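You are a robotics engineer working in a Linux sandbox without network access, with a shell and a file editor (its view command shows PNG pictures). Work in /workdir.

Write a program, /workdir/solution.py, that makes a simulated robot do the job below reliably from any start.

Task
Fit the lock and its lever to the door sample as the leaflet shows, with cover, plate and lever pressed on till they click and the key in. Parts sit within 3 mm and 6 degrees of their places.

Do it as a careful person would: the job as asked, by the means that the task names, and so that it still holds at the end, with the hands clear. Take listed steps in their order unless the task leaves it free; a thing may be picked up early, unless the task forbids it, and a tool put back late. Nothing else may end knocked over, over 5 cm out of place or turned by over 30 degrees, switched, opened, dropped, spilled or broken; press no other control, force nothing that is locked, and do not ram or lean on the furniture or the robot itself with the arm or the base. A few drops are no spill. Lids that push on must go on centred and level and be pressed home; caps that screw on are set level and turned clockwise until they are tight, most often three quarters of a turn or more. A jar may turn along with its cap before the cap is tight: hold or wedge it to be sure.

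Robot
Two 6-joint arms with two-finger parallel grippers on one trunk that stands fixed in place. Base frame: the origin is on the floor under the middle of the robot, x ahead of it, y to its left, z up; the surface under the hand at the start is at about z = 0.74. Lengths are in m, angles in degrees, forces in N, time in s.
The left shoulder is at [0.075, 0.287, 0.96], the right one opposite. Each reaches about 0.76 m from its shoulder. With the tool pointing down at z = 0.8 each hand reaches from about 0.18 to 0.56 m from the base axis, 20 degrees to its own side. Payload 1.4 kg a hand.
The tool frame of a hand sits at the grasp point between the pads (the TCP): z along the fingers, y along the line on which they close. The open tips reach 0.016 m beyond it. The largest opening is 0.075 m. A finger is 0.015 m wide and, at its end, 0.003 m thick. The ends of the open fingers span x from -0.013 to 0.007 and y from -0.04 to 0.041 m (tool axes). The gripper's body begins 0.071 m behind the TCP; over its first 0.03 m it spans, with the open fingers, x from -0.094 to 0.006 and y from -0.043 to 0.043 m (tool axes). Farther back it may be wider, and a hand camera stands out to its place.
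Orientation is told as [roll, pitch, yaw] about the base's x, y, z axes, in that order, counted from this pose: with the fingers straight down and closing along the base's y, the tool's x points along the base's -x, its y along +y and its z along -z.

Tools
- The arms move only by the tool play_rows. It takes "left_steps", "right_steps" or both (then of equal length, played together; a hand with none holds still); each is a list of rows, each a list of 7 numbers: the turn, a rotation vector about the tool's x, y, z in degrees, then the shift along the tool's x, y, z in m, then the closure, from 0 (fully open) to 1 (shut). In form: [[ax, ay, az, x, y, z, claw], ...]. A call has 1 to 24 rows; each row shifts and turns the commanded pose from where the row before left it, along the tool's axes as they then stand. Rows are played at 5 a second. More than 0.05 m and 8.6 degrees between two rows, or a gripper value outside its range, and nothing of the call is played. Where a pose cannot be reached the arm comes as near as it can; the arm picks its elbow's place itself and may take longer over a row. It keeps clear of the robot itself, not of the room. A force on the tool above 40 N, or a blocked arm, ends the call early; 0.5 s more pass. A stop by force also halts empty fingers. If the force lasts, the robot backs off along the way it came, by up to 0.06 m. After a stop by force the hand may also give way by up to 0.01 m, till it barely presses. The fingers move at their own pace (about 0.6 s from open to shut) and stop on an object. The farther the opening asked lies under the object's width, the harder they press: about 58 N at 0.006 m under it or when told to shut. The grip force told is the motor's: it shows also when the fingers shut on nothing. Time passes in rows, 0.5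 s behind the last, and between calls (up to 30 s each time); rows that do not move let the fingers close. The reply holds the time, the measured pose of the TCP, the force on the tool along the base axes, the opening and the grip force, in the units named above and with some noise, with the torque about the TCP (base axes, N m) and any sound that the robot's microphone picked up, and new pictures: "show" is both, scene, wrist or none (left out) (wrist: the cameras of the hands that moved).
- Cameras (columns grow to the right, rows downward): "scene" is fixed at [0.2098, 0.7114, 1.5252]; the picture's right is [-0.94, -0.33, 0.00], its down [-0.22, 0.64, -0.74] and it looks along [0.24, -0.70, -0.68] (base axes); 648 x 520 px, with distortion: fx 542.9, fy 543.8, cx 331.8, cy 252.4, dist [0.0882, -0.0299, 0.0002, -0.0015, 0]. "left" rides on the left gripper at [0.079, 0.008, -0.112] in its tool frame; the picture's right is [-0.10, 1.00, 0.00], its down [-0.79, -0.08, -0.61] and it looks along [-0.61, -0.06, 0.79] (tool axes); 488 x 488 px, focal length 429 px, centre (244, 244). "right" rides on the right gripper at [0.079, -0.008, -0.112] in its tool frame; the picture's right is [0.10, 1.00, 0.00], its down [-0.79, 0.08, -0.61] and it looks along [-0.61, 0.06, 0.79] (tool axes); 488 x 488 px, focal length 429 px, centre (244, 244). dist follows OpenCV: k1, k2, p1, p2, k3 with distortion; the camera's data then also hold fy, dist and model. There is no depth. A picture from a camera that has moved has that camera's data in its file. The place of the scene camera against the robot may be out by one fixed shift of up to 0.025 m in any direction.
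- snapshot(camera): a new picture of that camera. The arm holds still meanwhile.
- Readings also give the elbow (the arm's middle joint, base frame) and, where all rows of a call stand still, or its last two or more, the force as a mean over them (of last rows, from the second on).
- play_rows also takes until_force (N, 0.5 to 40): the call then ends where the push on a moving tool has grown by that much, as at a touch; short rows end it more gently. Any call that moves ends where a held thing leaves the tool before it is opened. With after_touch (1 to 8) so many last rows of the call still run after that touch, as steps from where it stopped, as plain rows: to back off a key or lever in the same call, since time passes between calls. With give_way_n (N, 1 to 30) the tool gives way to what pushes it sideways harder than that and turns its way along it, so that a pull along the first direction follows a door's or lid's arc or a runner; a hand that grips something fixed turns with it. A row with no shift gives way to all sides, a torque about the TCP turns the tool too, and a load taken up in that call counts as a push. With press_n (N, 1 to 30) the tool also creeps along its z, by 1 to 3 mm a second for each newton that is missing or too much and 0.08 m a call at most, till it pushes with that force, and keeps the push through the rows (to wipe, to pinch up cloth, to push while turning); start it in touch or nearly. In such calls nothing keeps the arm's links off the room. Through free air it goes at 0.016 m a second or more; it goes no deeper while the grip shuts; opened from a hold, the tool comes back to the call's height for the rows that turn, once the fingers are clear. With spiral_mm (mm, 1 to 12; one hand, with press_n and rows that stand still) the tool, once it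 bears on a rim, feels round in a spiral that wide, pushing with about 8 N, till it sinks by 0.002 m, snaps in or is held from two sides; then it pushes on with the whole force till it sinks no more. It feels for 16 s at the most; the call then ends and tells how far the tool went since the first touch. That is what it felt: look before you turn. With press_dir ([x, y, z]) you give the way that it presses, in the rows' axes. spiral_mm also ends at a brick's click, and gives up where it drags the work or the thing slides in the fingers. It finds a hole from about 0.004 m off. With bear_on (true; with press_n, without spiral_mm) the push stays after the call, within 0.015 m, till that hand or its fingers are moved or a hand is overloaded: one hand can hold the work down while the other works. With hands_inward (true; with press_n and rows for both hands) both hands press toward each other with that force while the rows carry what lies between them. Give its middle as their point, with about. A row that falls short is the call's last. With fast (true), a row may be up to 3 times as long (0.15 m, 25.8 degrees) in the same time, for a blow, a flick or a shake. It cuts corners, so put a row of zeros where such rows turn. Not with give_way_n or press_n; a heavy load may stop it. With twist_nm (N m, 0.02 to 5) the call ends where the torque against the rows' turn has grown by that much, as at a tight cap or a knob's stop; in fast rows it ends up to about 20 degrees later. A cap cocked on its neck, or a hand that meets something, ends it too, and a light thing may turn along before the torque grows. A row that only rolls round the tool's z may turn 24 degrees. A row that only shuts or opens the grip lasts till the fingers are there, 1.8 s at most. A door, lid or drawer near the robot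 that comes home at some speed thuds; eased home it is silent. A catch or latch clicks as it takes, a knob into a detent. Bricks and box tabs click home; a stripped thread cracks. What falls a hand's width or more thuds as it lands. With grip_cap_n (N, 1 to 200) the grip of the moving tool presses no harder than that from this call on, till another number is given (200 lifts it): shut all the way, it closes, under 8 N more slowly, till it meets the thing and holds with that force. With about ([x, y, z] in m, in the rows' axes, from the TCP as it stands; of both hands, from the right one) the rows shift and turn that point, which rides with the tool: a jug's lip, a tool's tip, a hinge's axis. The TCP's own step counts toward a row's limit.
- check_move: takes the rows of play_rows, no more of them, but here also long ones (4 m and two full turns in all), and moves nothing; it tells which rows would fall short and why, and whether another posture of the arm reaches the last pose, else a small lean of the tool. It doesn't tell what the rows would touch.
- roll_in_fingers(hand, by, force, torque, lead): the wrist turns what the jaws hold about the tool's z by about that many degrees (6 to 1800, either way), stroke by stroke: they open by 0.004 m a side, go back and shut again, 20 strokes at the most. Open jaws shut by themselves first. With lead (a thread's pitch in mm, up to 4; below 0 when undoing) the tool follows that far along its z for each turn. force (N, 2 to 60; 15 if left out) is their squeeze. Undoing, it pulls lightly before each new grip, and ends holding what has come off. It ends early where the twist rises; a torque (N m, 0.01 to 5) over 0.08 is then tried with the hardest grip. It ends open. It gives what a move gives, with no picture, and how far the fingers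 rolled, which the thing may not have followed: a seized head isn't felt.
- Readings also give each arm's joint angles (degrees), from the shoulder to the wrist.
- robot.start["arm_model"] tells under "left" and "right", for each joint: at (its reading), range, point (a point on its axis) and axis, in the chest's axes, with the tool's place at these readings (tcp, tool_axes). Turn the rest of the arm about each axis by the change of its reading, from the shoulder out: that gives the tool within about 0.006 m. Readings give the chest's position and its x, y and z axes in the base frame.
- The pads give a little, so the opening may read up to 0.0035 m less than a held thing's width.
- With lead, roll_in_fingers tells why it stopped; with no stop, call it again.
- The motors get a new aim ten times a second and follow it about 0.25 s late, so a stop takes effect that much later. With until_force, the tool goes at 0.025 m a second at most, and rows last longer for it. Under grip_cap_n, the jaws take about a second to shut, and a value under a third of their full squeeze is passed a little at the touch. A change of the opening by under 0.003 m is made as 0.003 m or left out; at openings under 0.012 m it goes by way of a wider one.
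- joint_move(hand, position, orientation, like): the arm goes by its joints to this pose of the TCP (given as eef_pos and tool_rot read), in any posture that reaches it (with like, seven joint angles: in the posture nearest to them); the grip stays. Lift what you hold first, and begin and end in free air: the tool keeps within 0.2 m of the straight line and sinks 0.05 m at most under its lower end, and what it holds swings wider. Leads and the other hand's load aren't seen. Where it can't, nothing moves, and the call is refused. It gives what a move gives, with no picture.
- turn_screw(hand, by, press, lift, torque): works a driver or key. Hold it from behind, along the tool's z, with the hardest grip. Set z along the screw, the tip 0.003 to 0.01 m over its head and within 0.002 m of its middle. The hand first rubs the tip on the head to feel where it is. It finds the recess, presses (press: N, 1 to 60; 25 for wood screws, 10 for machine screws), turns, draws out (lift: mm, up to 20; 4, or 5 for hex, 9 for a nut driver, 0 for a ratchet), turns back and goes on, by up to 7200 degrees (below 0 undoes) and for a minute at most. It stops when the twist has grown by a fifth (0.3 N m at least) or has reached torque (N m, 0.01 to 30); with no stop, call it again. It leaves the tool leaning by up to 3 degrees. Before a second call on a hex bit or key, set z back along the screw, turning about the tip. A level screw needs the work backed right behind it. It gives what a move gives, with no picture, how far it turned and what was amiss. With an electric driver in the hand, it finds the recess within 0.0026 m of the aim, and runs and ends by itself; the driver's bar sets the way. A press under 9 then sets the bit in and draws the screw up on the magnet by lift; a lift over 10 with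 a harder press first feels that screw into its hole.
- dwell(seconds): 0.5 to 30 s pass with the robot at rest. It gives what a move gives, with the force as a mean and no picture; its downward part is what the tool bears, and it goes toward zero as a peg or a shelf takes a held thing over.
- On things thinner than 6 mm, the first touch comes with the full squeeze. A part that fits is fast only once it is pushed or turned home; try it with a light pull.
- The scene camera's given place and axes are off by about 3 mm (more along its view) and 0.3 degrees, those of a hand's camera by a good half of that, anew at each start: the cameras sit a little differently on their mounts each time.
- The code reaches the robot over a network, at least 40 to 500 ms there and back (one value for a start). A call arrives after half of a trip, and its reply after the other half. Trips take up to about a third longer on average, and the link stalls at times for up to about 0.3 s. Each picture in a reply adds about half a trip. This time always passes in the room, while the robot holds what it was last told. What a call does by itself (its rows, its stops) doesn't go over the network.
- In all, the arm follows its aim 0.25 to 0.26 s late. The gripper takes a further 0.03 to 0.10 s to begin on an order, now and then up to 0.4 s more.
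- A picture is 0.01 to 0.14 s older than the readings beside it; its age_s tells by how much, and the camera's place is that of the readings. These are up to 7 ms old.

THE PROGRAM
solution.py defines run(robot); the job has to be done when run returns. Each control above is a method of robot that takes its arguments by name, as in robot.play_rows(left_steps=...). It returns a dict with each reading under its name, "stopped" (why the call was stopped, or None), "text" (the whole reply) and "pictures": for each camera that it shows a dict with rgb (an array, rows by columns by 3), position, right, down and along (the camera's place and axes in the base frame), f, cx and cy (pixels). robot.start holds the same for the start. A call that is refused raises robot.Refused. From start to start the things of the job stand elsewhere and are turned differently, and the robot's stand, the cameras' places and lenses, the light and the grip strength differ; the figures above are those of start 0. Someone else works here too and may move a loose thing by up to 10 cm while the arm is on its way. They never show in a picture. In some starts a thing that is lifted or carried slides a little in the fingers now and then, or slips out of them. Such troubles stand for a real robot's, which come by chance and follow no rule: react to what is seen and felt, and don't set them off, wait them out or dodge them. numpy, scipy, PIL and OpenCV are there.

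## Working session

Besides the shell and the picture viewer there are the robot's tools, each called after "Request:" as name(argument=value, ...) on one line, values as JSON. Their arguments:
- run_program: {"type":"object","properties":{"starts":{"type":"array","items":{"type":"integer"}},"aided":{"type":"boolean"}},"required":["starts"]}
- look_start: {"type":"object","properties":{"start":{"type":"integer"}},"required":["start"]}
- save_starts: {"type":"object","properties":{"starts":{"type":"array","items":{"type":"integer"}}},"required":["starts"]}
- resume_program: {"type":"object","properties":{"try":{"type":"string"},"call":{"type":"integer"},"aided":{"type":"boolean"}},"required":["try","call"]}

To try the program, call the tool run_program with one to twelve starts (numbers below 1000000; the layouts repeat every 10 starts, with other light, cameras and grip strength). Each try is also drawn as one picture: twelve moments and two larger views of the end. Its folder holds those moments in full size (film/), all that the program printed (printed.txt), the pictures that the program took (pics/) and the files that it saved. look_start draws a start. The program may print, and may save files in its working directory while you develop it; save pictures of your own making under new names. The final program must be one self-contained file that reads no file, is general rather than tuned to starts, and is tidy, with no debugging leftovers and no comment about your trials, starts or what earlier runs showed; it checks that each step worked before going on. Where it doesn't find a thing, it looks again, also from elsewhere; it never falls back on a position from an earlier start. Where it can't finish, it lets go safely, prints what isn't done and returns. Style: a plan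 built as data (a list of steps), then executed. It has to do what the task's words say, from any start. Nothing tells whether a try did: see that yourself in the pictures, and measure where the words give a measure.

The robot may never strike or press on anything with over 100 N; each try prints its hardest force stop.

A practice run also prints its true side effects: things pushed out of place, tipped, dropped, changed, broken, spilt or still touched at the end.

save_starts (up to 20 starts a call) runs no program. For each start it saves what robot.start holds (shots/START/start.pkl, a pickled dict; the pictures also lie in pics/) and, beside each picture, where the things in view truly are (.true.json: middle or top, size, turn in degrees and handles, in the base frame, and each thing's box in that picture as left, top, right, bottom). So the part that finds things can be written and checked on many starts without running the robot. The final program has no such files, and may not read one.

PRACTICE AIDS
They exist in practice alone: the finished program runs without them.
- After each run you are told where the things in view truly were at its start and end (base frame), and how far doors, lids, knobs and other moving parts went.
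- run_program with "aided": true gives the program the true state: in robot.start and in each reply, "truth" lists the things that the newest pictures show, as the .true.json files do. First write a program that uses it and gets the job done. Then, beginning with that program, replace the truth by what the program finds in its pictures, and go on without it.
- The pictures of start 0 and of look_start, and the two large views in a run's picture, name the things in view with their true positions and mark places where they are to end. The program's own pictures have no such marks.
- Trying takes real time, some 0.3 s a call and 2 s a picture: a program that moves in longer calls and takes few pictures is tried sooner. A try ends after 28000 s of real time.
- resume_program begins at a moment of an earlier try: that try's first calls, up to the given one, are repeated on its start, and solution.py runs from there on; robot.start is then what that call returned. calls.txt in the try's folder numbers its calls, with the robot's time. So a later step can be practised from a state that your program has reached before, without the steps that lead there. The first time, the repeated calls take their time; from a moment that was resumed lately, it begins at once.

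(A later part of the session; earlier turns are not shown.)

```bash
cd /workdir && cat src/g_arms.py; cat harness.py; cat tmp/sol_dev.py; cat tmp/drops.py
```

```text
# ---------------------------------------------------------------- moving

class Setback(Exception):
    """A step did not go as it should."""


class Missing(Setback):
    """A thing is not where it was believed to be."""


class Moved(Setback):
    """A thing was found away from where it was believed to be."""


class Hopeless(Setback):
    """Beginning the step again would not help."""


def downward(azimuth, lean):
    """Tool axes with level closing: straight down, leaned forward by some degrees, turned to an azimuth."""
    return turn(Z, azimuth) @ turn(Y, -lean) @ np.diag([-1.0, 1, -1])


def eased(count):
    """Shares of a way for rows that start and stop gently."""
    t = np.arange(1, count + 1) / count
    return t - 0.6 * np.sin(2 * np.pi * t) / (2 * np.pi)


class Arms:
    """Moves the hands to true poses along ways that are clear of all that is known.

    The joints are springs with friction. So an arm's aim leads its joints by what its load and
    the wanted push bend them, by a learnt bias and by the play that friction leaves.
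    """

    OPEN = 0.075
    HOME = (0.19, 20, 0.28, 3)
    PLAY = np.array([0.35, 0.65, 0.55, 0.6, 0.6, 0.45])
    TRAIL = np.array([0.2, 0.3, 0.12, 0.2, 0.28, 0.2])
    MOST_BIAS = 3.0

    def __init__(self, robot, eyes):
        self.robot, self.eyes, self.belief = robot, eyes, eyes.belief
        self.chains = self.belief.chains
        self.claw = {hand: 0.0 for hand in HANDS}
        self.held = {hand: None for hand in HANDS}
        self.width = {hand: 0.0 for hand in HANDS}
        self.clicks, self.hindrances = 0, 0
        self.weight = {hand: (0.0, 0 * Z) for hand in HANDS}
        self.bias = {hand: np.zeros(6) for hand in HANDS}
        self.idle_bias, self.trail = dict(self.bias), dict(self.bias)
        self.push = {hand: 0 * Z for hand in HANDS}
        self.point = dict(self.push)
        self.aim = {hand: self.belief.q[hand].copy() for hand in HANDS}
        self.absorb(robot.start)

    def absorb(self, reply):
        for hand in HANDS:
            self.belief.moved(hand, read_pose(reply, hand), self.trail[hand])
            self.belief.give[hand] = self.aim[hand] - self.belief.q[hand] - self.bias[hand]
            self.eyes.opening[hand] = reply[hand + "_gripper_width"]
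        return reply

    def listen(self, reply):
        heard = " ".join(line for line in reply["text"].splitlines() if line.startswith("heard"))
        self.clicks += "snap" in heard or "click" in heard

    def send(self, hand, rows):
        """Plays rows and makes sure that what was held is still there. Tells whether the arm went unhindered."""
        reply = self.absorb(self.robot.play_rows(**{hand + "_steps": rows}))
        self.listen(reply)
        q, cut_short = self.belief.q[hand], reply["stopped"] or "out of reach" in reply["text"]
        if cut_short:
            self.aim[hand] = q if reply["stopped"] else self.steady(hand, q)
            self.push[hand], self.idle_bias[hand] = 0 * Z, None
            self.absorb(reply)
        for holder, name in self.held.items():
            if name and ("left the tool" in (reply["stopped"] or "") or self.eyes.opening[holder] < 0.4 * self.width[holder]):
                self.release(holder, "table")
                raise Setback("the %s slipped out of the fingers" % name)
        self.hindrances = self.hindrances + 1 if cut_short or "leant on" in reply["text"] else 0
        if self.hindrances > 3:
            self.hindrances = 0
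            raise Setback("the %s arm is hindered again and again" % hand)
        return not self.hindrances

    def release(self, hand, parent):
        """Takes note that the hand no longer bears what it held."""
        self.belief.hang(self.held[hand], parent)
        self.held[hand], self.width[hand] = None, 0.0
        self.weight[hand] = 0.0, 0 * Z
        if self.idle_bias[hand] is not None:
            self.bias[hand] = self.idle_bias[hand]

    def picture(self, hand):
        reply = self.robot.snapshot(camera=hand)
        self.listen(reply)
        return self.eyes.open_picture(hand, reply["pictures"][hand])

    def as_read(self, hand, q):
        """What the joints will read in free air when they truly stand so."""
        weight, middle = self.weight[hand]
        q = q - self.belief.offsets(hand, q)
        return q + FLEX * self.bending(hand, q, weight * Z, middle) if weight else q

    def margin(self, hand, tool):
        chain = self.chains[hand]
        return chain.margin(chain.joints(tool) - np.degrees(self.belief.errors[hand][:6]))

    def within_reach(self, hand, tool, most=10):
        """The pose leaned about its TCP as little as it takes to keep off the joints' limits."""
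        across = np.cross(Z, unit((tool[:3, 3] - self.chains[hand].base) * (1, 1, 0)))
        leaned = [pose(tool[:3, 3], turn(across, lean) @ tool[:3, :3]) for lean in sorted(range(-most, most + 1), key=abs)]
        return next((option for option in leaned if self.margin(hand, option) > 4), tool)

    def bending(self, hand, q, force, point, torque=0 * Z):
        """The degrees by which the joints give when the tool bears with a force at one of its points."""
        tool, points, lines = self.chains[hand].links(q + np.degrees(self.belief.errors[hand][:6]))
        return np.degrees((np.cross(lines, carry(tool, point) - points) @ force + lines @ torque) / STIFFNESS)

    def steady(self, hand, q):
        """The aim that holds the arm at these joints in free air."""
        weight, middle = self.weight[hand]
        return q + self.bias[hand] + self.bending(hand, q, weight * Z, middle)

    def weigh(self, hand, middle):
        """Learns the weight of what the hand carries from how far the arm sags."""
        q = self.belief.q[hand]
        per_newton = self.bending(hand, q, Z, middle) / self.PLAY
        if self.idle_bias[hand] is not None:
            sag = (self.aim[hand] - q - self.idle_bias[hand]) / self.PLAY
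            self.weight[hand] = per_newton @ sag / (per_newton @ per_newton), middle
            self.bias[hand] = self.idle_bias[hand]
        return self.weight[hand][0]

    def lag(self, hand):
        return self.aim[hand] - self.steady(hand, self.belief.q[hand])

    def rows(self, hand, before, aim):
        """The rows that lead from one aim to another, each with the aim that it ends at."""
        step = six_of(inv(self.chains[hand].tool(before)) @ self.chains[hand].tool(aim))
        if np.linalg.norm(step[:3]) < 0.04 and np.linalg.norm(step[3:]) < np.radians(7):
            return [([*np.degrees(step[3:]).tolist(), *step[:3].tolist(), self.claw[hand]], aim)]
        return self.rows(hand, before, (before + aim) / 2) + self.rows(hand, (before + aim) / 2, aim)

    def play(self, hand, aims, free=True):
        """Plays rows through these aims. In free air, what friction can't explain goes into the bias."""
        limits = self.chains[hand].limits
        aims = [self.aim[hand], *np.clip(aims, limits[:, 0] + 1, limits[:, 1] - 1)]
        rows, reached = zip(*[row for before, aim in zip(aims, aims[1:]) for row in self.rows(hand, before, aim)])
        for first in range(0, len(rows), 24):
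            self.aim[hand] = reached[first:first + 24][-1]
            if not self.send(hand, list(rows[first:first + 24])):
                return False
        if free:
            lag = self.lag(hand) - self.trail[hand]
            bias = self.bias[hand] + lag - 0.45 * np.clip(lag, -self.PLAY, self.PLAY)
            self.bias[hand] = np.clip(bias, -self.MOST_BIAS, self.MOST_BIAS)
            self.aim[hand] = self.aim[hand] + self.bias[hand] - bias
        return True

    def follow(self, hand, path, force=0 * Z, point=0 * Z, free=True):
        """Leads the joints along a path of readings, while a point of the tool comes to bear with a force."""
        aims, before = [], self.belief.q[hand]
        lag = self.trail[hand]
        for q, push in zip(path, np.linspace(self.push[hand], force, len(path) + 1)[1:]):
            lag = np.clip(lag + 1.5 * (q - before), -self.TRAIL, self.TRAIL)
            aims.append(self.steady(hand, q) + lag + (1 + FLEX) * self.bending(hand, q, push, point if force.any() else self.point[hand]))
            before = q
        self.trail[hand], self.push[hand], self.point[hand] = lag, force, point
        return self.play(hand, aims, free and not force.any())

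    def shove(self, hand, force):
        """Adds a force to the push for a moment."""
        harder = self.aim[hand] + (1 + FLEX) * self.bending(hand, self.belief.q[hand], force, self.point[hand])
        return self.play(hand, [harder, harder, self.aim[hand]], free=False)

    def span(self, hand):
        """The opening that the fingers have, or are about to have."""
        return self.width[hand] or self.OPEN * (1 - self.claw[hand])

    def fingers(self, hand, opening):
        self.claw[hand] = float(np.clip(1 - opening / self.OPEN, 0, 1))
        self.play(hand, [self.aim[hand]] * 3, free=False)
        return self.eyes.opening[hand]

    def insist(self, hand, poses):
        """Makes sure that these poses are within reach and that the last one keeps the arm off platform and table."""
        chain, now = self.chains[hand], self.belief.joints(hand)
        path = chain.joints(np.array(poses))
        margins = [chain.margin(self.as_read(hand, q)) for q in (now, *path)]
        rooms = [self.room(self.bodies(hand, q, self.span(hand), None, False), [(platform_shape(), np.eye(4))], limit=0)
                 for q in (now, path[-1])]
        if min(margins) < min(margins[0], 0) - 1.5 or rooms[1] < min(rooms[0] - 0.0003, -0.006):
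            note("INSIST", min(margins), rooms)
            raise Setback("the %s hand cannot reach where it is needed" % hand)

    def trace(self, hand, poses, **options):
        """Goes through these poses, a row for each."""
        self.insist(hand, poses)
        return self.follow(hand, [self.as_read(hand, self.chains[hand].joints(tool)) for tool in poses], **options)

    def glide(self, hand, tool, pace=0.012, rows=2, **options):
        """Goes in a straight line, by about `pace` a row."""
        start = self.belief.place(hand)
        distance, angle = apart(start, tool)
        spin = rotvec(inv(start) @ tool)
        shares = eased(rows + int(max(distance / pace, angle / 3.5)))
        poses = [shifted(start @ pose(axes=rot(t * spin)), t * (tool - start)[:3, 3]) for t in shares]
        return self.trace(hand, poses, **options)

    def reach(self, hand, tool, pace=0.012):
        """Glides through free air till the tool is about there."""
        for _ in range(4):
            distance, angle = apart(self.belief.place(hand), tool)
            if distance < 0.006 and angle < 2:
                return
            self.glide(hand, tool, pace)

    # -- room

    def bodies(self, hand, q, opening, load, tips=True):
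        """The shapes of hand, forearm, wrist and a load given as (shape, pose in the tool), where these joints put them."""
        tool, points, lines = self.chains[hand].links(q)
        links = (forearm_shape(), points[3], unit(points[2] - points[3])), (wrist_shape(), points[4], lines[4])
        arm = [(shape, pose(point, np.c_[np.cross(lines[3], axis), lines[3], axis])) for shape, point, axis in links]
        return [(hand_shape(opening, tips), tool), *arm] + ([(load[0], tool @ load[1])] if load else [])

    def load(self, hand):
        name = self.held[hand]
        return name and (self.eyes.shapes[name], self.belief.local[name])

    def obstacles(self, hand, without=()):
        names = [name for name in self.eyes.shapes if name not in (*without, *self.held.values())]
        return [(self.eyes.shapes[name], self.belief.place(name)) for name in names]

    def other_arm(self, hand):
        other = partner(hand)
        return self.bodies(other, self.belief.joints(other), self.eyes.opening[other], self.load(other))

    def room(self, bodies, obstacles, table=True, limit=0.03):
        """The least room between these bodies and the obstacles, up to a limit."""
        least = limit
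        for shape, place in bodies:
            if table:
                least = min(least, carry(inv(self.belief.place("table")) @ place, shape.cloud)[:, 2].min())
            least = min([least] + [gap(shape, place, *obstacle, limit) for obstacle in obstacles])
        return least

    def admits(self, hand, tool, room=0.01, also=()):
        """Whether the open hand reaches a pose and has this much room there."""
        bodies = self.bodies(hand, self.chains[hand].joints(tool), self.OPEN, self.load(hand))
        return self.margin(hand, tool) > 3 and self.room(bodies, [*self.obstacles(hand), *also], limit=room) >= room

    def up(self):
        return self.belief.place("table")[:3, 2]

    def raised(self, hand, q, degrees):
        """Joints that swing the arm up from the shoulder and keep the tool's pitch as far as they can."""
        return q + (0, -degrees, 0, min(degrees, max(self.chains[hand].limits[3, 1] - 6 - q[3], 0)), 0, 0)

    def route(self, hand, goal):
        """Joint waypoints to a goal; the way is lifted as much as it takes to be clear."""
        start = self.belief.joints(hand)
        obstacles = self.obstacles(hand) + self.other_arm(hand)
        opening = max(self.eyes.opening[hand], self.span(hand))

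        def room(q):
            return self.room(self.bodies(hand, q, opening, self.load(hand)), obstacles)
        ends = [(q, min(room(q), 0.025) - 0.003) for q in (start, goal)]
        best = (-np.inf, None)
        for first, last in ((0, 0), (3, 3), (6, 6), (9, 9), (12, 12), (18, 6), (6, 18), (20, 20), (30, 30), (42, 42)):
            way = [start, self.raised(hand, start, first), self.raised(hand, goal, last), goal]
            worst = np.inf
            for a, b in zip(way, way[1:]):
                for q in np.linspace(a, b, 2 + int(np.abs((b - a) * (1, 1, 0.7, 0.5, 0.4, 0.4)).max() / 3))[1:]:
                    needed = min([0.022] + [near + 0.0015 * np.abs(q - end).max() for end, near in ends])
                    worst = min(worst, room(q) - needed) if worst > best[0] else worst
            if worst > best[0]:
                best = worst, way
            if worst >= 0:
                break
        if best[0] < -0.014:
            raise Setback("no clear way for the %s hand" % hand)
        return best[1]

    def travel(self, hand, tool):
        """Goes through free air by the joints. If it is hindered, it backs off upward and sets out once more."""
        chain = self.chains[hand]
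        self.insist(hand, [tool])
        for _ in range(2):
            way = [self.as_read(hand, q) for q in self.route(hand, chain.joints(tool))]
            fine = np.vstack([np.linspace(a, b, 40) for a, b in zip(way, way[1:])])
            poses = [chain.tool(q) for q in fine]
            costs = np.cumsum([0] + [max(np.divide(apart(a, b), (0.028, 4.8))) + 1e-9 for a, b in zip(poses, poses[1:])])
            marks = eased(2 + int(costs[-1])) * costs[-1]
            path = list(np.array([np.interp(marks, costs, column) for column in fine.T]).T)
            if self.follow(hand, path + path[-1:]) or apart(self.belief.place(hand), tool)[0] < 0.015:
                return self.reach(hand, tool)
            self.rise(hand, 0.04)
        raise Setback("the %s arm was hindered on its way" % hand)

    def rise(self, hand, height):
        self.reach(hand, self.within_reach(hand, shifted(self.belief.place(hand), height * Z), 20), 0.006)

    def draw_back(self, hand, length):
        self.reach(hand, self.within_reach(hand, self.belief.place(hand) @ pose(-length * Z)), 0.008)

    def polar(self, hand, radius, azimuth, height, lean):
        """A tool pose by its distance from the arm's base and its azimuth, counted outward."""
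        azimuth *= 1 if hand == "left" else -1
        place = self.chains[hand].base * (1, 1, 0) + turn(Z, azimuth) @ (radius, 0, TABLE + height)
        return pose(place, downward(azimuth, lean))

    def parked(self, hand):
        return apart(self.belief.place(hand), self.polar(hand, *self.HOME))[0] < 0.03

    def park(self, hand):
        if not self.parked(hand):
            self.travel(hand, self.polar(hand, *self.HOME))
# development harness: logging, annotated pictures, checkpoints
import os
np.set_printoptions(precision=2,suppress=True,linewidth=250)
class Dev: job=None;calls=0;last=None;n=0;items=[];t=0
def flush_pic():
    if Dev.last is not None:
        os.makedirs('dbg',exist_ok=True);cv2.imwrite('dbg/%03d.jpg'%Dev.last.n,draw(Dev.last,Dev.items,2,None,0.75),[1,88]);Dev.last=None
def log(*a):
    with open('log.txt','a') as f: print('%5.1f'%Dev.t,*a,file=f)
def note(*w):
    if isinstance(w[0],Picture):
        p,name,fit,s=w;E=Dev.job.eyes
        if Dev.last is not p: flush_pic();Dev.last=p;Dev.items=[]
        if fit.count:
            Dev.items.append((E.shapes.get(name) or E.kinds[name].shape,fit.place,E.blockers(p,name)))
            d=six_of(inv(E.belief.between(p.camera,name)[0])@fit.place)*np.r_[[1e3]*3,[57.3]*3] if s>=0 else ''
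            log('  pic',p.n,p.hand[0],name,fit,'s%.0f'%s,np.round(d,1) if s>=0 else 'NEW')
    else: log(*[np.round(x*np.r_[[1e3]*3,[57.3]*3],1) if isinstance(x,np.ndarray) and x.shape==(6,) else np.round(x,1) if isinstance(x,np.ndarray) else x for x in w])
class Spy:
    def __init__(s,robot): s.r=robot;s.start=robot.start;s.Refused=robot.Refused
    def __getattr__(s,k):
        def call(**kw):
            r=getattr(s.r,k)(**kw);Dev.calls+=1;Dev.t=r.get('time_s',Dev.t)
            extra=[l for l in r['text'].split('\n') if not l.startswith(('stops so far','time_s','left_','right_','chest','left joints','right joints'))]
            opts={a:b for a,b in kw.items() if not a.endswith('_steps') and a not in('camera','press_dir')}
            if k!='snapshot' and (extra or opts or r['stopped']):
                h='left' if 'left_steps' in kw or kw.get('hand')=='left' else 'right'
                log('CALL',Dev.calls,k,opts,'F',r.get(h+'_force'),' | '.join(extra)[:400])
            if k=='snapshot':
                Dev.n+=1;os.makedirs('raw',exist_ok=True)
            return r
        return call
_open=Eyes.open_picture
def _op(self,hand,data):
    p=_open(self,hand,data);p.n=Dev.n
    if Dev.last is not None: flush_pic()
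    Dev.last=p;Dev.items=[]
    pickle.dump((hand,data,state(Dev.job)),open('raw/%03d.pkl'%p.n,'wb'))
    return p
Eyes.open_picture=_op
def state(job):
    b=dict(job.belief.__dict__);b.pop('chains')
    plain=lambda o:{k:v for k,v in o.__dict__.items() if k not in('eyes','arms','lookout','belief','parts','robot','chains','kinds','shapes','reply','planner','strays')}
    return dict(b=b,shapes={k:(v.__dict__) for k,v in job.eyes.shapes.items()} if False else list(job.eyes.shapes),e=plain(job.eyes),a=plain(job.arms),l=plain(job.lookout),j=dict(plain(job),grips={h:g.__dict__ for h,g in job.grips.items()}),start=Dev.start,calls=Dev.calls,n=Dev.n)
def restore(S,robot=None):
    class R: start=S['start']
    job=Fitter(R);job.belief.__dict__.update(S['b']);job.eyes.__dict__.update(S['e']);job.arms.__dict__.update(S['a']);job.lookout.__dict__.update(S['l']);job.__dict__.update(S['j'])
    if isinstance(job.busy,tuple): job.busy=job.busy[1]
    job.grips={h:(lambda g:(g.__dict__.update(d),g)[1])(Grip.__new__(Grip)) for h,d in job.grips.items()}
    if 'platform' not in S['shapes']: job.belief.put('platform','room',np.eye(4),spread(0,0));job.arms.aim={h:job.belief.q[h].copy() for h in HANDS}
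    for k in [k for k in S['shapes'] if k!='platform2']: job.eyes.shapes[k]=job.eyes.kinds[k].shape if k in job.eyes.kinds else globals()[k+'_shape']()
    for k in job.eyes.shapes:
        if k in job.parts and (job.belief.parent[k] not in('table','holder') or k in job.lookout.strayed): job.eyes.shapes[k]=job.eyes.shapes[k].unshaded()
    Dev.start=S['start'];Dev.job=job
    if robot: job.arms.robot=robot;job.arms.absorb(robot.start);Dev.calls=S['calls'];Dev.n=S['n']
    return job
def mark(tag,choice=None): checkpoint(Dev.job,tag,choice)
def checkpoint(job,tag,choice=None):
    job.arms.absorb(job.arms.robot.dwell(seconds=0.5));S=state(job);S['tag']=tag;S['choice']=choice and (choice.hand,[i for i,g in enumerate(job.parts[tag[5:]].grips) if g is choice.grip][0],choice.goal)
    pickle.dump(S,open('ck_%d.pkl'%Dev.calls,'wb'));log('CHECKPOINT',Dev.calls,tag)
def begin(robot):
    spy=Spy(robot)
    if robot.start['time_s']>0:
        me=os.getcwd().split('_start')[-1];f=[l for l in open('/workdir/resume.txt').read().split() if '_start'+me+'/' in l][-1];S=pickle.load(open('/workdir/runs/'+f,'rb'));job=restore(S,spy);c=S.get('choice');Dev.choice=c and Choice(0,c[0],job.parts[S['tag'][5:]].grips[c[1]],c[2]);return job,S['tag']
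    Dev.start={k:v for k,v in robot.start.items() if k!='pictures'};Dev.start['pictures']={h:{k:v for k,v in robot.start['pictures'][h].items() if k!='rgb'} for h in HANDS}
    Dev.job=Fitter(spy);return Dev.job,None
exec(open('/workdir/dev.py').read());exec(open('/workdir/harness.py').read());exec(open('/workdir/tmp/drop.py').read())
exec(open('/workdir/tmp/drops.py').read())
def run(robot):
  job,tag=begin(robot);A=job.arms;B=job.belief
  names=list(job.parts);me=int(os.getcwd().split('_start')[-1]);Dev.drop=dict(DROPS.get(me,{})) if tag is None or globals().get('AGAIN') else {}
  Dev.force=set(FORCE.get(me,())) if tag is None or globals().get('AGAIN') else set()
  try:
   if tag is None:
    job.survey("holder","lock","cylinder","plate","cover");checkpoint(job,'survey');tag='survey'
   kind,_,name=tag.partition(' ')
   if kind=='held':
    first=names.index(name)
    try: job.put_in(job.parts[name],Dev.choice)
    except Setback as e: log('TROUBLE',e);job.recover(e)
   elif kind=='slip': job.busy=name;job.recover(Setback());first=names.index(name)
   elif kind=='found': first=names.index(name)
   else: first=names.index(tag)+1 if tag in names else 0
   for name in names[first:names.index(LAST.get(me,'key'))+1]:
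    job.fit(name);checkpoint(job,name)
   for h in HANDS: A.park(h)
   log('DONE')
  except Setback as e: log("SETBACK",e);job.give_up(robot.Refused)
  finally: flush_pic()
DROPS={102:dict(lock=4,key=4),103:dict(cylinder=5,lever=4),104:dict(cylinder=4,plate=5),105:dict(lock=5,rose=5),106:dict(spindle=4,cover=5),107:dict(lever=5,lock=7),108:dict(spindle=6,key=6),109:dict(cylinder=7,rose=4),110:dict(lever=3,cover=4),111:dict(lock=3,spindle=3),112:dict(cylinder=3,lever=8),113:dict(plate=8,key=3)}
FORCE={}
LAST={}
```

```bash
cd /workdir && sed -n 246,258p src/h_search_fallen.py; cat tmp/t10.py; cat tmp/raw.py; tail -25 runs/059_start112/log.txt | cut -c1-200; ls runs/059_start112; tail -3 runs/059_start112/calls.txt | cut -c1-200
```

```text
        cov = slopes @ spread(shift_mm, np.degrees(shift_mm * MM / arms)) @ slopes.T
        views = [(view, view[0].project(self.shape, view[1] @ place, view[2])) for view in self.views]
        views = [(*view[:3], edges) for view, edges in views if len(edges[0]) > 25][-6:]
        if not views:
            return Sighting(place)
        place = place @ likely_moves([(picture, table @ place, edges) for picture, table, _, edges in views], cov)[0]
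        stiffness, near = np.linalg.inv(cov), np.linalg.inv(cov * (1.5 / shift_mm) ** 2)
        for _ in range(2):
            fits, information, pull = [], stiffness, 0
            for picture, table, blockers, _ in views:
                fit = refine(picture, self.shape, table @ place, table @ place, near, blockers, 5)
                temper = np.linalg.inv(np.eye(6) + fit.information @ spread(1, 0.3)) * fit.quality ** 2
                information = information + temper @ fit.information
exec(open('/workdir/tmp/hunt.py').read().split("if __name__")[0])
tint=int(sys.argv[1]);STR['rose'].tints[:]=tint
H=None
for ns in ([38,39,40],[41,42],[43,44],[45,46],[47,48],[49,50]):
    for n in ns:
        job,p=raw('051_start89',n);job.lookout.landmarks(p);last=carry(job.belief.between('table','rose')[0],STR['rose'].shape.middle)*(1,1,0);job.eyes.shapes.pop('rose',None)
        if H is None: H=Hunt(job.eyes,'rose',STR['rose'])
        H.eyes=job.eyes;H.add(p)
    S=H.best(H.guesses(last));print(tint,last.round(2),(carry(S.place,H.shape.middle)*1000).round(),'m %.0f q %.2f clear %d'%(S.merit,S.quality,S.clear),S.convincing(),flush=True)
    if S.convincing(): break
exec(open('/workdir/dev.py').read());exec(open('/workdir/harness.py').read())
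Eyes.open_picture=_open
def note(*w): pass
def raw(run,n):
    hand,data,S=pickle.load(open(glob.glob(f'/workdir/runs/{run}*/raw/{n:03d}.pkl')[0],'rb'));job=restore(S)
    return job,job.eyes.open_picture(hand,data)
def zoom(pic,c,w,h,k,gamma=.8):
    im=((pic.rgb[:,:,::-1]/255.)**gamma*255).astype('u1');x0=int(np.clip(c[0]-w//2,0,488-w));y0=int(np.clip(c[1]-h//2,0,488-h))
    return cv2.resize(im[y0:y0+h,x0:x0+w],None,fx=k,fy=k,interpolation=cv2.INTER_CUBIC)
366.7   pic 44 r door 0.75/327/0.94 s6 [-0.7 -1.2 -0.4  0.2 -0.   0.1]
370.1   pic 45 r door 0.77/273/0.93 s1 [ 0.5 -0.4  0.3  0.1 -0.1 -0. ]
370.1 HUNT cylinder [464.7 -39.3  88.5] [0.6 1.1 9.9] merit 6 q 0.57 clear 1 afloat -0.2 proof 0.0 None
378.3   pic 46 r holder 0.78/171/0.94 s6 [-2.2 -0.4  0.3  0.2  0.3  0.1]
386.7   pic 47 r holder 0.77/185/0.81 s3 [ 1.9 -0.2  0.6 -0.2 -0.2  0.1]
386.7 HUNT cylinder [464.2 -39.3  88.4] [0.9 2.1 9.7] merit 6 q 0.58 clear 1 afloat 0.0 proof 0.0 None
395.0   pic 48 r holder 0.80/54 s2 [-0.2  0.9  0.7  0.1  0.  -0. ]
400.7   pic 49 r holder 0.72/229/0.89 s5 [ 0.8  0.4 -0.1 -0.2  0.2 -0.1]
400.7 HUNT cylinder [ 680.3 -517.2   23.1] [-6.5  3.6  6.6] merit -19 q 0.36 clear 0 afloat -6.7 proof -1.5 None
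415.3   pic 50 r holder 0.86/141/0.95 s4 [ 0.1  0.2 -1.3  0.2 -0.2 -0.1]
423.6   pic 51 r door 0.62/49 s2 [ 0.4 -0.3 -0.   0.1 -0.1  0. ]
423.6   pic 51 r holder 0.77/215/0.96 s6 [ 0.3  0.9 -0.6  0.1 -0.3  0. ]
423.6 HUNT cylinder [ 163.8 -528.8   12. ] [-9.7  1.9  1.4] merit 0 q 0.00 clear 0 afloat 0.0 proof 1.0 None
432.6   pic 52 r door 0.80/173/0.83 s2 [-0.3 -1.   0.6 -0.1 -0.1  0.1]
443.8   pic 53 l door 0.79/222/0.82 s1 [-0.7  0.4 -1.3  0.1  0.1  0. ]
443.8 HUNT cylinder [539.2  84.5  19.6] [-9.5  0.7  3.1] merit 0 q 0.00 clear 0 afloat 0.0 proof 1.0 None
458.5   pic 54 r holder 0.73/169/0.81 s4 [ 0.6  0.1 -0.5 -0.3 -0.1 -0. ]
466.8   pic 55 r door 0.70/78 s2 [ 0.6 -0.4 -0.4  0.1 -0.1 -0. ]
466.8   pic 55 r holder 0.80/158/0.94 s3 [-0.7 -0.1  0.1  0.2 -0.  -0. ]
466.8 HUNT cylinder [ 193.2 -435.    35.5] [ 2.  -0.8 -9.8] merit 0 q 0.00 clear 0 afloat 0.0 proof 1.0 None
480.0   pic 56 r holder 0.75/78/0.95 s20 [ 1.1  0.6  1.4  0.2 -0.9 -0.2]
487.0   pic 57 r holder 0.77/195/0.94 s4 [ 0.8 -1.4  0.5  0.2 -0.2 -0. ]
487.0 HUNT cylinder [ 197.1 -258.8   34. ] [ -0.   0. -10.] merit 0 q 0.00 clear 0 afloat 0.0 proof 1.0 None
496.2   pic 58 r door 0.76/337/0.94 s3 [-0.6 -0.4  0.1 -0.3  0.   0. ]
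502.2   pic 59 r door 0.80/301/0.92 s5 [-0.5  0.5  1.  -0.1 -0.1  0.4]
calls.txt
ck_38.pkl
ck_49.pkl
ck_75.pkl
ck_91.pkl
dbg
film
film.png
log.txt
pics
printed.txt
raw
solution.py
175 496.4 s snapshot
176 502.2 s play_rows
177 502.4 s snapshot
```

```bash
cd /workdir && cat src/f_eyes.py src/d_vision.py
```

```text
# ---------------------------------------------------------------- finding and following things

class Kind:
    """A thing that rests on the table: its shape and height, and how it is looked for."""

    def __init__(self, shape, height, yaws=(0,), step=0.002, paint="any", probes=((0, 0, 0),), least=(0.6, 90)):
        self.shape, self.resting, self.yaws, self.step = shape, pose(height * MM * Z), yaws, step
        self.paint, self.probes, self.least = paint, np.array(probes) * MM, least


def kinds():
    ring = [(21, 0, 0), (0, 21, 0), (-21, 0, 0), (0, -21, 0)]
    return {
        "door": Kind(door_with_mortise(), 65.5, range(-20, 21, 4), 0.004, least=(0.6, 250)),
        "holder": Kind(holder_shape(), 30, range(-48, 49, 4), 0.004, least=(0.6, 150)),
        "lock": Kind(lock_shape(), 31, range(-48, 49, 4), 0.004, "grey", [(-10, -35, 7)], (0.6, 220)),
        "cylinder": Kind(cylinder_shape(), 68, range(0, 360, 20), 0.002, "brass", [(0, 0, -5), (0, 0, -30)], (0.56, 100)),
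        "plate": Kind(plate_shape(), 8.9, range(0, 360, 20), 0.002, "grey", ring, (0.7, 110)),
        "cover": Kind(cover_shape(), 8.9, (0,), 0.002, "grey", ring, (0.68, 90)),
    }


BENCH = (0.16, 0.78, -0.64, 0.64)
LOOKALIKES = {"spindle": [pose(-slide * MM * Z) for slide in (0, 4, 6, 8, 10, 12, 14)],
              "rose": [flat(0, 0, 0, wrap(spin, 180)) for spin in range(0, 180, 5)]}


class Eyes:
    """Fits the things' shapes to the hand cameras' pictures and keeps the belief up to date."""

    def __init__(self, start):
        self.belief = Belief(start)
        self.kinds = kinds()
        self.shapes = {}
        self.opening = {hand: start[hand + "_gripper_width"] for hand in HANDS}
        self.belief.put("table", "room", pose(TABLE * Z), spread((0, 0, 3), (0.3, 0.8, 0)))
        self.add("platform", platform_shape(), "room", np.eye(4), spread(0, 0))

    def open_picture(self, hand, data):
        picture = Picture(data)
        picture.hand, picture.camera = hand, hand + " camera"
        picture.read = camera_pose(data) @ inv(self.belief.mounts[hand])
        picture.blockers = [(finger_shape(self.opening[hand]), inv(self.belief.local[picture.camera]), 1.5 * MM)]
        self.belief.moved(hand, picture.read)
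        return picture

    def blockers(self, picture, name):
        back, other = inv(self.belief.place(picture.camera)), partner(picture.hand)
        found = [(shape, back @ self.belief.place(key), -0.6 * MM) for key, shape in self.shapes.items() if key != name]
        return found + [(hand_shape(self.opening[other]), back @ self.belief.place(other), 2 * MM)]

    def see_fingers(self, picture):
        """Learns from the fingers' edges how the camera sits on its hand."""
        shape = finger_shape(self.opening[picture.hand])
        shape.solids = []
        blockers, picture.blockers = picture.blockers, []
        expected, cov = self.belief.expect(picture.camera, picture.hand)
        fit = fit_near(picture, shape, expected, 2 * cov + spread(0.3, 0.05), tries=8)
        picture.blockers = blockers
        if fit.good(0.68):
            self.belief.learn(picture.camera, picture.hand, fit.place, fit.information, fit.pull)
        return fit

    def see(self, picture, name, doubts=(spread(0.5, 0.3),), quality=0.45, count=30):
        """Fits a thing near where it is believed to be, with growing doubts about that.

        Gives the fit, or None if the thing isn't seen there.
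        """
        expected, cov = self.belief.expect(picture.camera, name)
        shape, blockers = self.shapes[name], self.blockers(picture, name)
        if len(picture.project(shape, expected, blockers)[0]) < 0.8 * count:
            return None
        fit, doubt = fit_near(picture, shape, expected, 2 * cov + doubts[0], blockers), doubts[0]
        for wider in doubts[1:]:
            if not fit.good(0.68, count / 2):
                other = fit_near(picture, shape, expected, 2 * cov + wider, blockers, 7)
                if other.merit - 0.3 * max(fit.count - other.count, 0) > fit.merit + 5 + 0.055 * fit.count:
                    fit, doubt = other, wider
        surprise = self.belief.surprise(picture.camera, name, fit)
        note(picture, name, fit, surprise)
        if not fit.good(quality, count):
            return None
        if surprise > 30 or doubt is not doubts[0]:
            self.belief.loosen(name, doubt)
        self.belief.learn(picture.camera, name, fit.place, fit.information, fit.pull)
        return fit

    def see_lookalikes(self, picture, name):
        """Tries one by one the poses in which a thing looks much the same, and takes one that fits clearly better."""
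        expected, blockers = self.belief.between(picture.camera, name)[0], self.blockers(picture, name)
        moves, doubt = LOOKALIKES[name], spread(0.6, (1, 1, 2))
        merits = [refine(picture, self.shapes[name], expected @ move, expected @ move, np.linalg.inv(doubt), blockers, 3.0).merit
                  for move in moves]
        if max(merits) > merits[0] + 2.5:
            note("LOOKALIKE", name, np.argmax(merits), max(merits) - merits[0])
            self.belief.local[name] = self.belief.local[name] @ moves[np.argmax(merits)]
            self.belief.loosen(name, 4 * doubt)
            self.see(picture, name)

    def candidates(self, picture, name, area=BENCH):
        """Fits of a thing at the likeliest places on the table, best first."""
        kind = self.kinds[name]
        table, cov = self.belief.expect(picture.camera, "table")
        found = []
        for place in sweep(picture, inv(table), kind, area):
            spin = 0.5 * (kind.yaws[1] - kind.yaws[0]) if len(kind.yaws) > 1 else 0.1
            slopes = adjoint(inv(place))
            slopes[[0, 1, 5]] = 0
            doubt = slopes @ cov @ slopes.T + spread((kind.step / MM, kind.step / MM, 1), (0.3, 0.3, spin))
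            doubt += np.linalg.norm(doubt[2, 2]) * np.diag([0.5, 0.5, 0, 0, 0, 0])
            found.append(fit_near(picture, kind.shape, table @ place, doubt, self.blockers(picture, name)))
        found.sort(key=lambda fit: -fit.quality * min(1, fit.count / 80))
        if found and found[0].good(0.35):
            doubt = spread(1.5, (1, 1, spin / 2) if kind.step > 0.003 else (0.2, 0.2, spin / 2))
            again = fit_near(picture, kind.shape, found[0].place, doubt, self.blockers(picture, name), tries=6)
            if again.quality > found[0].quality + 0.02:
                found[0] = again
        return found

    def convincing(self, name, fit, lenience=0.0):
        quality, count = self.kinds[name].least
        return fit.good(quality - lenience, count) and (name == "cylinder" or (fit.holes or 0) > 0.66 - lenience)

    def add(self, name, shape, parent, local, cov):
        self.belief.put(name, parent, local, cov)
        self.shapes[name] = shape

    def settle(self, picture, name, fit):
        """Takes a fit as the first sight of a thing that rests on the table."""
        kind = self.kinds[name]
        place = self.belief.between("table", picture.camera)[0] @ fit.place
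        resting = flat(*place[:2, 3], 0, yaw_of(place)) @ kind.resting
        self.add(name, kind.shape, "table", resting, spread((40, 40, 1.5 if name == "door" else 0.4), (0.1, 0.1, 5)))
        self.belief.learn(picture.camera, name, fit.place, fit.information, fit.pull)


def note(*what):
    pass


# ---------------------------------------------------------------- pictures

class Picture:
    """A hand camera's picture with its edge strengths and the shapes that block part of it."""

    def __init__(self, data):
        self.rgb = data["rgb"]
        self.focal = data["f"]
        self.centre = np.array([data["cx"], data["cy"]]) - 0.5
        self.size = np.array(self.rgb.shape[1::-1])
        self.blockers = []
        self.smooth = cv2.GaussianBlur(self.rgb.astype(np.float32), (0, 0), 0.7)
        self.level = cv2.GaussianBlur(self.smooth.mean(2), (0, 0), 4) + 25
        dx, dy = (cv2.Sobel(self.smooth, -1, *k, scale=1 / 8) / self.level[..., None] for k in ((1, 0), (0, 1)))
        self.slopes = dx, dy
        self.faint = max(0.012, 1.6 * np.median(np.sqrt((dx * dx + dy * dy).sum(2))[:170]))
        self.fields = {}
        red, green, blue = np.log(cv2.GaussianBlur(self.smooth, (0, 0), 1) + 8).transpose(2, 0, 1)
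        warmth, yellow = red - blue, 1.5 * green - 0.5 * red - blue
        cool = np.clip(np.median(warmth[:170]), 0.27, 0.48) - warmth
        yellow -= np.clip(np.median(yellow[:170]), 0.1, 0.22)
        dark = np.median(green[:170]) - green
        dull = np.maximum(cool / 0.33, np.minimum((dark - 0.15) / 0.4, (cool + 0.17) / 0.12))
        black = np.minimum((dark - 0.25) / 0.35, cool / 0.2)
        self.tints = np.clip(np.dstack([cool / 0.33, (yellow - 0.1) / 0.15, (red - green - 0.6) / 0.3, dull, black]), 0, 1)
        brass = ((yellow > 0.15) & (self.level > 55)).astype(np.uint8)
        self.paints = {"grey": (cool > 0.12) & (self.level > 70), "any": np.ones(cool.shape, bool),
                       "brass": cv2.dilate(brass, np.ones((5, 5), np.uint8)) > 0}

    def at(self, values, pixels):
        """The values under these pixels, with 0 outside the picture."""
        whole = np.clip(pixels + 0.5, 0, self.size - 1).astype(np.int32)
        return values[whole[..., 1], whole[..., 0]] * (np.abs(whole - pixels).max(-1) < 1)

    def pixels(self, points):
        return self.centre + self.focal * points[..., :2] / np.maximum(points[..., 2:], 0.01)

    def field(self, blur):
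        """Per pixel: the edges' doubled direction and the way in which it gets brighter, both bounded."""
        if blur not in self.fields:
            dx, dy = self.slopes
            power = (dx * dx + dy * dy).sum(2) + (2 * self.faint) ** 2
            rise = 1 / np.sqrt(3 * (power + (4 * self.faint) ** 2))
            planes = [(dx * dx - dy * dy).sum(2) / power, 2 * (dx * dy).sum(2) / power,
                      dx.sum(2) * rise, dy.sum(2) * rise]
            self.fields[blur] = cv2.GaussianBlur(np.dstack(planes).astype(np.float32), (0, 0), blur)
        return self.fields[blur]

    def unblocked(self, points, blockers=()):
        """Which points, given in the camera's frame, are in the picture and not behind something."""
        pixels = self.pixels(points)
        free = (points[:, 2] > 0.03) & (pixels > 3).all(1) & (pixels < self.size - 4).all(1)
        for shape, place, grow in [*self.blockers, *blockers]:
            back = inv(place)
            free[free] = ~shape.hides(carry(back, points[free]), back[:3, 3], grow)
        return free

    def open_pixels(self, blockers=()):
        """Which pixels look past the fingers and these shapes."""
        rows, columns = np.mgrid[0:self.size[1]:4, 0:self.size[0]:4] + 2.0
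        rays = np.c_[(np.c_[columns.ravel(), rows.ravel()] - self.centre) / self.focal, np.ones(rows.size)]
        return self.unblocked(2 * rays, blockers).reshape(rows.shape).repeat(4, 0).repeat(4, 1)

    def project(self, shape, place, blockers=(), clip=True):
        """Points, pixels, edge normals and shades of a shape that stands at `place` in the camera's frame."""
        eye = inv(place)[:3, 3]
        edges = shape.seen_from(eye)
        if not shape.hollow:
            edges = edges[~shape.hides(edges[:, :3], eye)]
        if clip:
            edges = edges[self.unblocked(carry(place, edges[:, :3]), blockers)]
        pixels = self.pixels(carry(place, edges[:, :3]))
        along = unit(self.pixels(carry(place, edges[:, :3] + 1e-4 * edges[:, 3:6])) - pixels + 1e-12)
        return edges[:, :3], pixels, np.c_[along[:, 1], -along[:, 0]], edges[:, 6]

    def crossings(self, pixels, normals, shades, reach, most=5):
        """Offsets and strengths of the strongest edges that lie across each normal, within reach."""
        steps = np.arange(-reach - 1, reach + 1.01, 0.5)
        along = np.c_[-normals[:, 1], normals[:, 0]]
        profile = 0
        for k in (-1.5, 0, 1.5):
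            grid = ((pixels + k * along)[:, None] + steps[None, :, None] * normals[:, None]).astype(np.float32)
            profile = profile + cv2.remap(self.smooth, grid, None, cv2.INTER_CUBIC, borderMode=cv2.BORDER_REPLICATE)
        level = self.level[pixels[:, 1].astype(int), pixels[:, 0].astype(int)]
        slope = (profile[:, 2:] - profile[:, :-2]) / (3 * level[:, None, None])
        size = np.linalg.norm(slope, axis=2)
        before, here, after = size[:, :-2], size[:, 1:-1], size[:, 2:]
        peak = (here > after) & (here >= before) & ~((shades[:, None] > 0) & (slope[:, 1:-1].sum(2) > 0))
        offsets = steps[2:-2] + 0.25 * (before - after) / np.minimum(before - 2 * here + after, -1e-9)
        order = np.argsort(-here * peak, axis=1)[:, :most]
        here, peak, offsets = (np.take_along_axis(v, order, 1) for v in (here, peak, offsets))
        strength = peak * here ** 2 / (here ** 2 + (1.5 * self.faint) ** 2) * (0.75 + 0.25 * here / (here + 0.1))
        return np.where(peak, offsets, 0), strength


class Fit:
    """Where a shape stands in a camera's frame, how well its edges agree, and what they tell."""

    def __init__(self, place, matches=(), shades=(), information=np.zeros((6, 6)), pull=np.zeros(6), depth_error=0 * Z):
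        self.place, self.count = place, len(matches)
        self.quality = np.mean(matches) if self.count else 0.0
        self.merit = self.count * (self.quality - 0.35)
        holes = np.compress(shades, matches)
        self.holes = holes.mean() if len(holes) >= 10 else None
        noise = spread(0.12, 0.06) + np.pad(np.outer(depth_error, depth_error), (0, 3))
        temper = np.linalg.inv(np.eye(6) + information @ noise)
        self.information, self.pull = temper @ information, temper @ pull

    def good(self, quality=0.42, count=30):
        return self.quality >= quality and self.count >= count

    def __repr__(self):
        return "%.2f/%d" % (self.quality, self.count) + ("" if self.holes is None else "/%.2f" % self.holes)


def pixel_slopes(picture, place, points, normals):
    """How far each edge point moves along its normal as the shape shifts and turns in its own frame."""
    seen = carry(place, points)
    pull = picture.focal / seen[:, 2:] * np.c_[normals, -(normals * seen[:, :2]).sum(1) / seen[:, 2]]
    pull = pull @ place[:3, :3]
    return np.c_[pull, np.cross(points, pull)]


def refine(picture, shape, start, expected, stiffness, blockers=(), reach=6.0):
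    """Draws a shape onto the picture's edges, first loosely, then tightly, held by a prior pose."""
    place = start
    for reach, widths in ((reach, np.geomspace(reach / 2, 1.0, 6)), (3.0, (1.0, 0.8, 0.6, 0.5, 0.5))):
        points, pixels, normals, shades = picture.project(shape, place, blockers)
        if len(points) < 8:
            return Fit(place)
        offsets, strength = picture.crossings(pixels, normals, shades, reach)
        for width in widths:
            misses = offsets - ((picture.pixels(carry(place, points)) - pixels) * normals).sum(1)[:, None]
            likely = strength * np.exp(-0.5 * (misses / width) ** 2)
            share = likely / (likely.sum(1, keepdims=True) + 0.12)
            slopes = pixel_slopes(picture, place, points, normals)
            scale = 1 / (2.0 * width) ** 2
            information = scale * (slopes.T * share.sum(1)) @ slopes
            pull = scale * slopes.T @ (share * misses).sum(1) - stiffness @ six_of(inv(expected) @ place)
            place = place @ nudge(np.linalg.solve(information + stiffness, pull))
    matches = (strength * np.exp(-0.5 * (misses / 0.7) ** 2)).max(1)
    depth_error = (points.mean(0) - inv(place)[:3, 3]) * 0.3 / np.linalg.norm(pixels.std(0))
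    return Fit(place, matches, shades, information, stiffness @ six_of(inv(expected) @ place), depth_error)


def spread(shift_mm, turn_degrees):
    """The covariance of a pose with these standard deviations along and about its axes."""
    return np.diag(np.r_[np.broadcast_to(shift_mm, 3) * MM, np.radians(np.broadcast_to(turn_degrees, 3))] ** 2)


def agreement(picture, blur, pixels, normals, shades, free):
    """The mean agreement of edge samples with the picture, for many placings at once."""
    columns, rows = (np.clip(pixels[..., k] + 0.5, 0, picture.size[k] - 1).astype(np.int32) for k in (0, 1))
    nx, ny = normals[..., 0], normals[..., 1]
    weights = np.stack([nx * nx - ny * ny, 2 * nx * ny, -1.5 * nx * shades, -1.5 * ny * shades], -1)
    values = np.einsum("...k,...k->...", picture.field(blur)[rows, columns], weights.astype(np.float32))
    visible = picture.at(free, pixels)
    return (values * visible).sum(-1) / np.maximum(visible.sum(-1), 0.7 * len(shades))


def likely_moves(sights, covariance):
    """The small moves of a shape, drawn from a covariance, that bring its edges best onto those of the pictures.

    Each sight holds a picture, the shape's place in that camera's frame and what `project` gives for it.
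    """
    random, root, draws = np.random.default_rng(0), np.linalg.cholesky(covariance), np.zeros((1, 6))
    for size, blur in ((1.2, 3.0), (0.5, 2.0), (0.25, 1.2), (0.12, 1.2)):
        draws = np.repeat(draws, 900 // len(draws), 0)
        draws = draws + size * random.normal(size=draws.shape)
        moves, score = draws @ root.T, -0.001 * (draws ** 2).sum(1)
        turns = Rotation.from_rotvec(moves[:, 3:]).as_matrix().transpose(0, 2, 1)
        for picture, place, (points, _, normals, shades) in sights:
            keep = slice(None, None, max(1, len(points) * len(sights) // 110))
            pixels = picture.pixels(carry(place, points[keep] @ turns + moves[:, None, :3]))
            score += agreement(picture, blur, pixels, normals[keep], shades[keep], picture.paints["any"]) / len(sights)
        draws = draws[np.argsort(-score)[:15]]
    return [nudge(root @ draw) for draw in draws]


def fit_near(picture, shape, expected, covariance, blockers=(), tries=4):
    """The best fit of a shape near an expected pose. Starts are drawn from the pose's covariance."""
    stiffness = np.linalg.inv(covariance)
    points, _, normals, _ = edges = picture.project(shape, expected, blockers)
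    if len(points) < 8:
        return Fit(expected)
    slopes = pixel_slopes(picture, expected, points, normals)
    reach = np.sqrt(np.mean(np.einsum("ij,jk,ik->i", slopes, covariance, slopes)))
    starts = [expected]
    if reach > 1.5:
        starts += [expected @ move for move in likely_moves([(picture, expected, edges)], covariance)[:tries - 1]]
    fits = [refine(picture, shape, start, expected, stiffness, blockers, np.clip(2 * reach, 3, 7) if k == 0 else 4.0)
            for k, start in enumerate(starts)]

    def merit(fit):
        off = six_of(inv(expected) @ fit.place)
        return fit.quality * min(1, fit.count / (0.8 * len(points))) - 0.002 * off @ stiffness @ off
    return max(fits, key=merit)


def sweep(picture, camera, kind, area, most=4):
    """Likely poses on the table of a kind of thing, anywhere in the area (x0, x1, y0, y1)."""
    free, back = picture.open_pixels(), inv(camera)
    tile = 20 * kind.step
    grid = np.stack(np.meshgrid(*[(np.arange(20) - 9.5) * kind.step] * 2, [0.0]), -1).reshape(-1, 3)
    found = []
    for x in np.arange(area[0] + tile / 2, area[1] + tile / 2, tile):
        for y in np.arange(area[2] + tile / 2, area[3] + tile / 2, tile):
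            probes = carry(back, grid[:, None] + carry(kind.resting, kind.probes) + (x, y, 0))
            fitting = picture.at(picture.paints[kind.paint] & free, picture.pixels(probes)).mean(1) >= 0.7
            if not fitting.any():
                continue
            offsets = grid[fitting]
            blur = float(np.clip(np.round(kind.step * picture.focal / probes[..., 2].mean() * 1.2) / 2, 1, 4))
            for yaw in kind.yaws:
                place = flat(x, y, 0, yaw) @ kind.resting
                points, _, normals, shades = picture.project(kind.shape, back @ place, clip=False)
                keep = slice(None, None, max(1, len(points) // 70))
                seen = carry(back @ place, points[keep])[None] + (offsets @ back[:3, :3].T)[:, None]
                score = agreement(picture, blur, picture.pixels(seen), normals[keep], shades[keep], free)
                found.append((score.max() * np.sqrt(blur), shifted(place, offsets[score.argmax()])))
    found.sort(key=lambda entry: -entry[0])
    best = []
    for _, place in found[:60]:
        if len(best) < most and all(np.dot(apart(place, other), (100, 0.05)) > 1.2 for other in best):
            best.append(place)
    return best
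```

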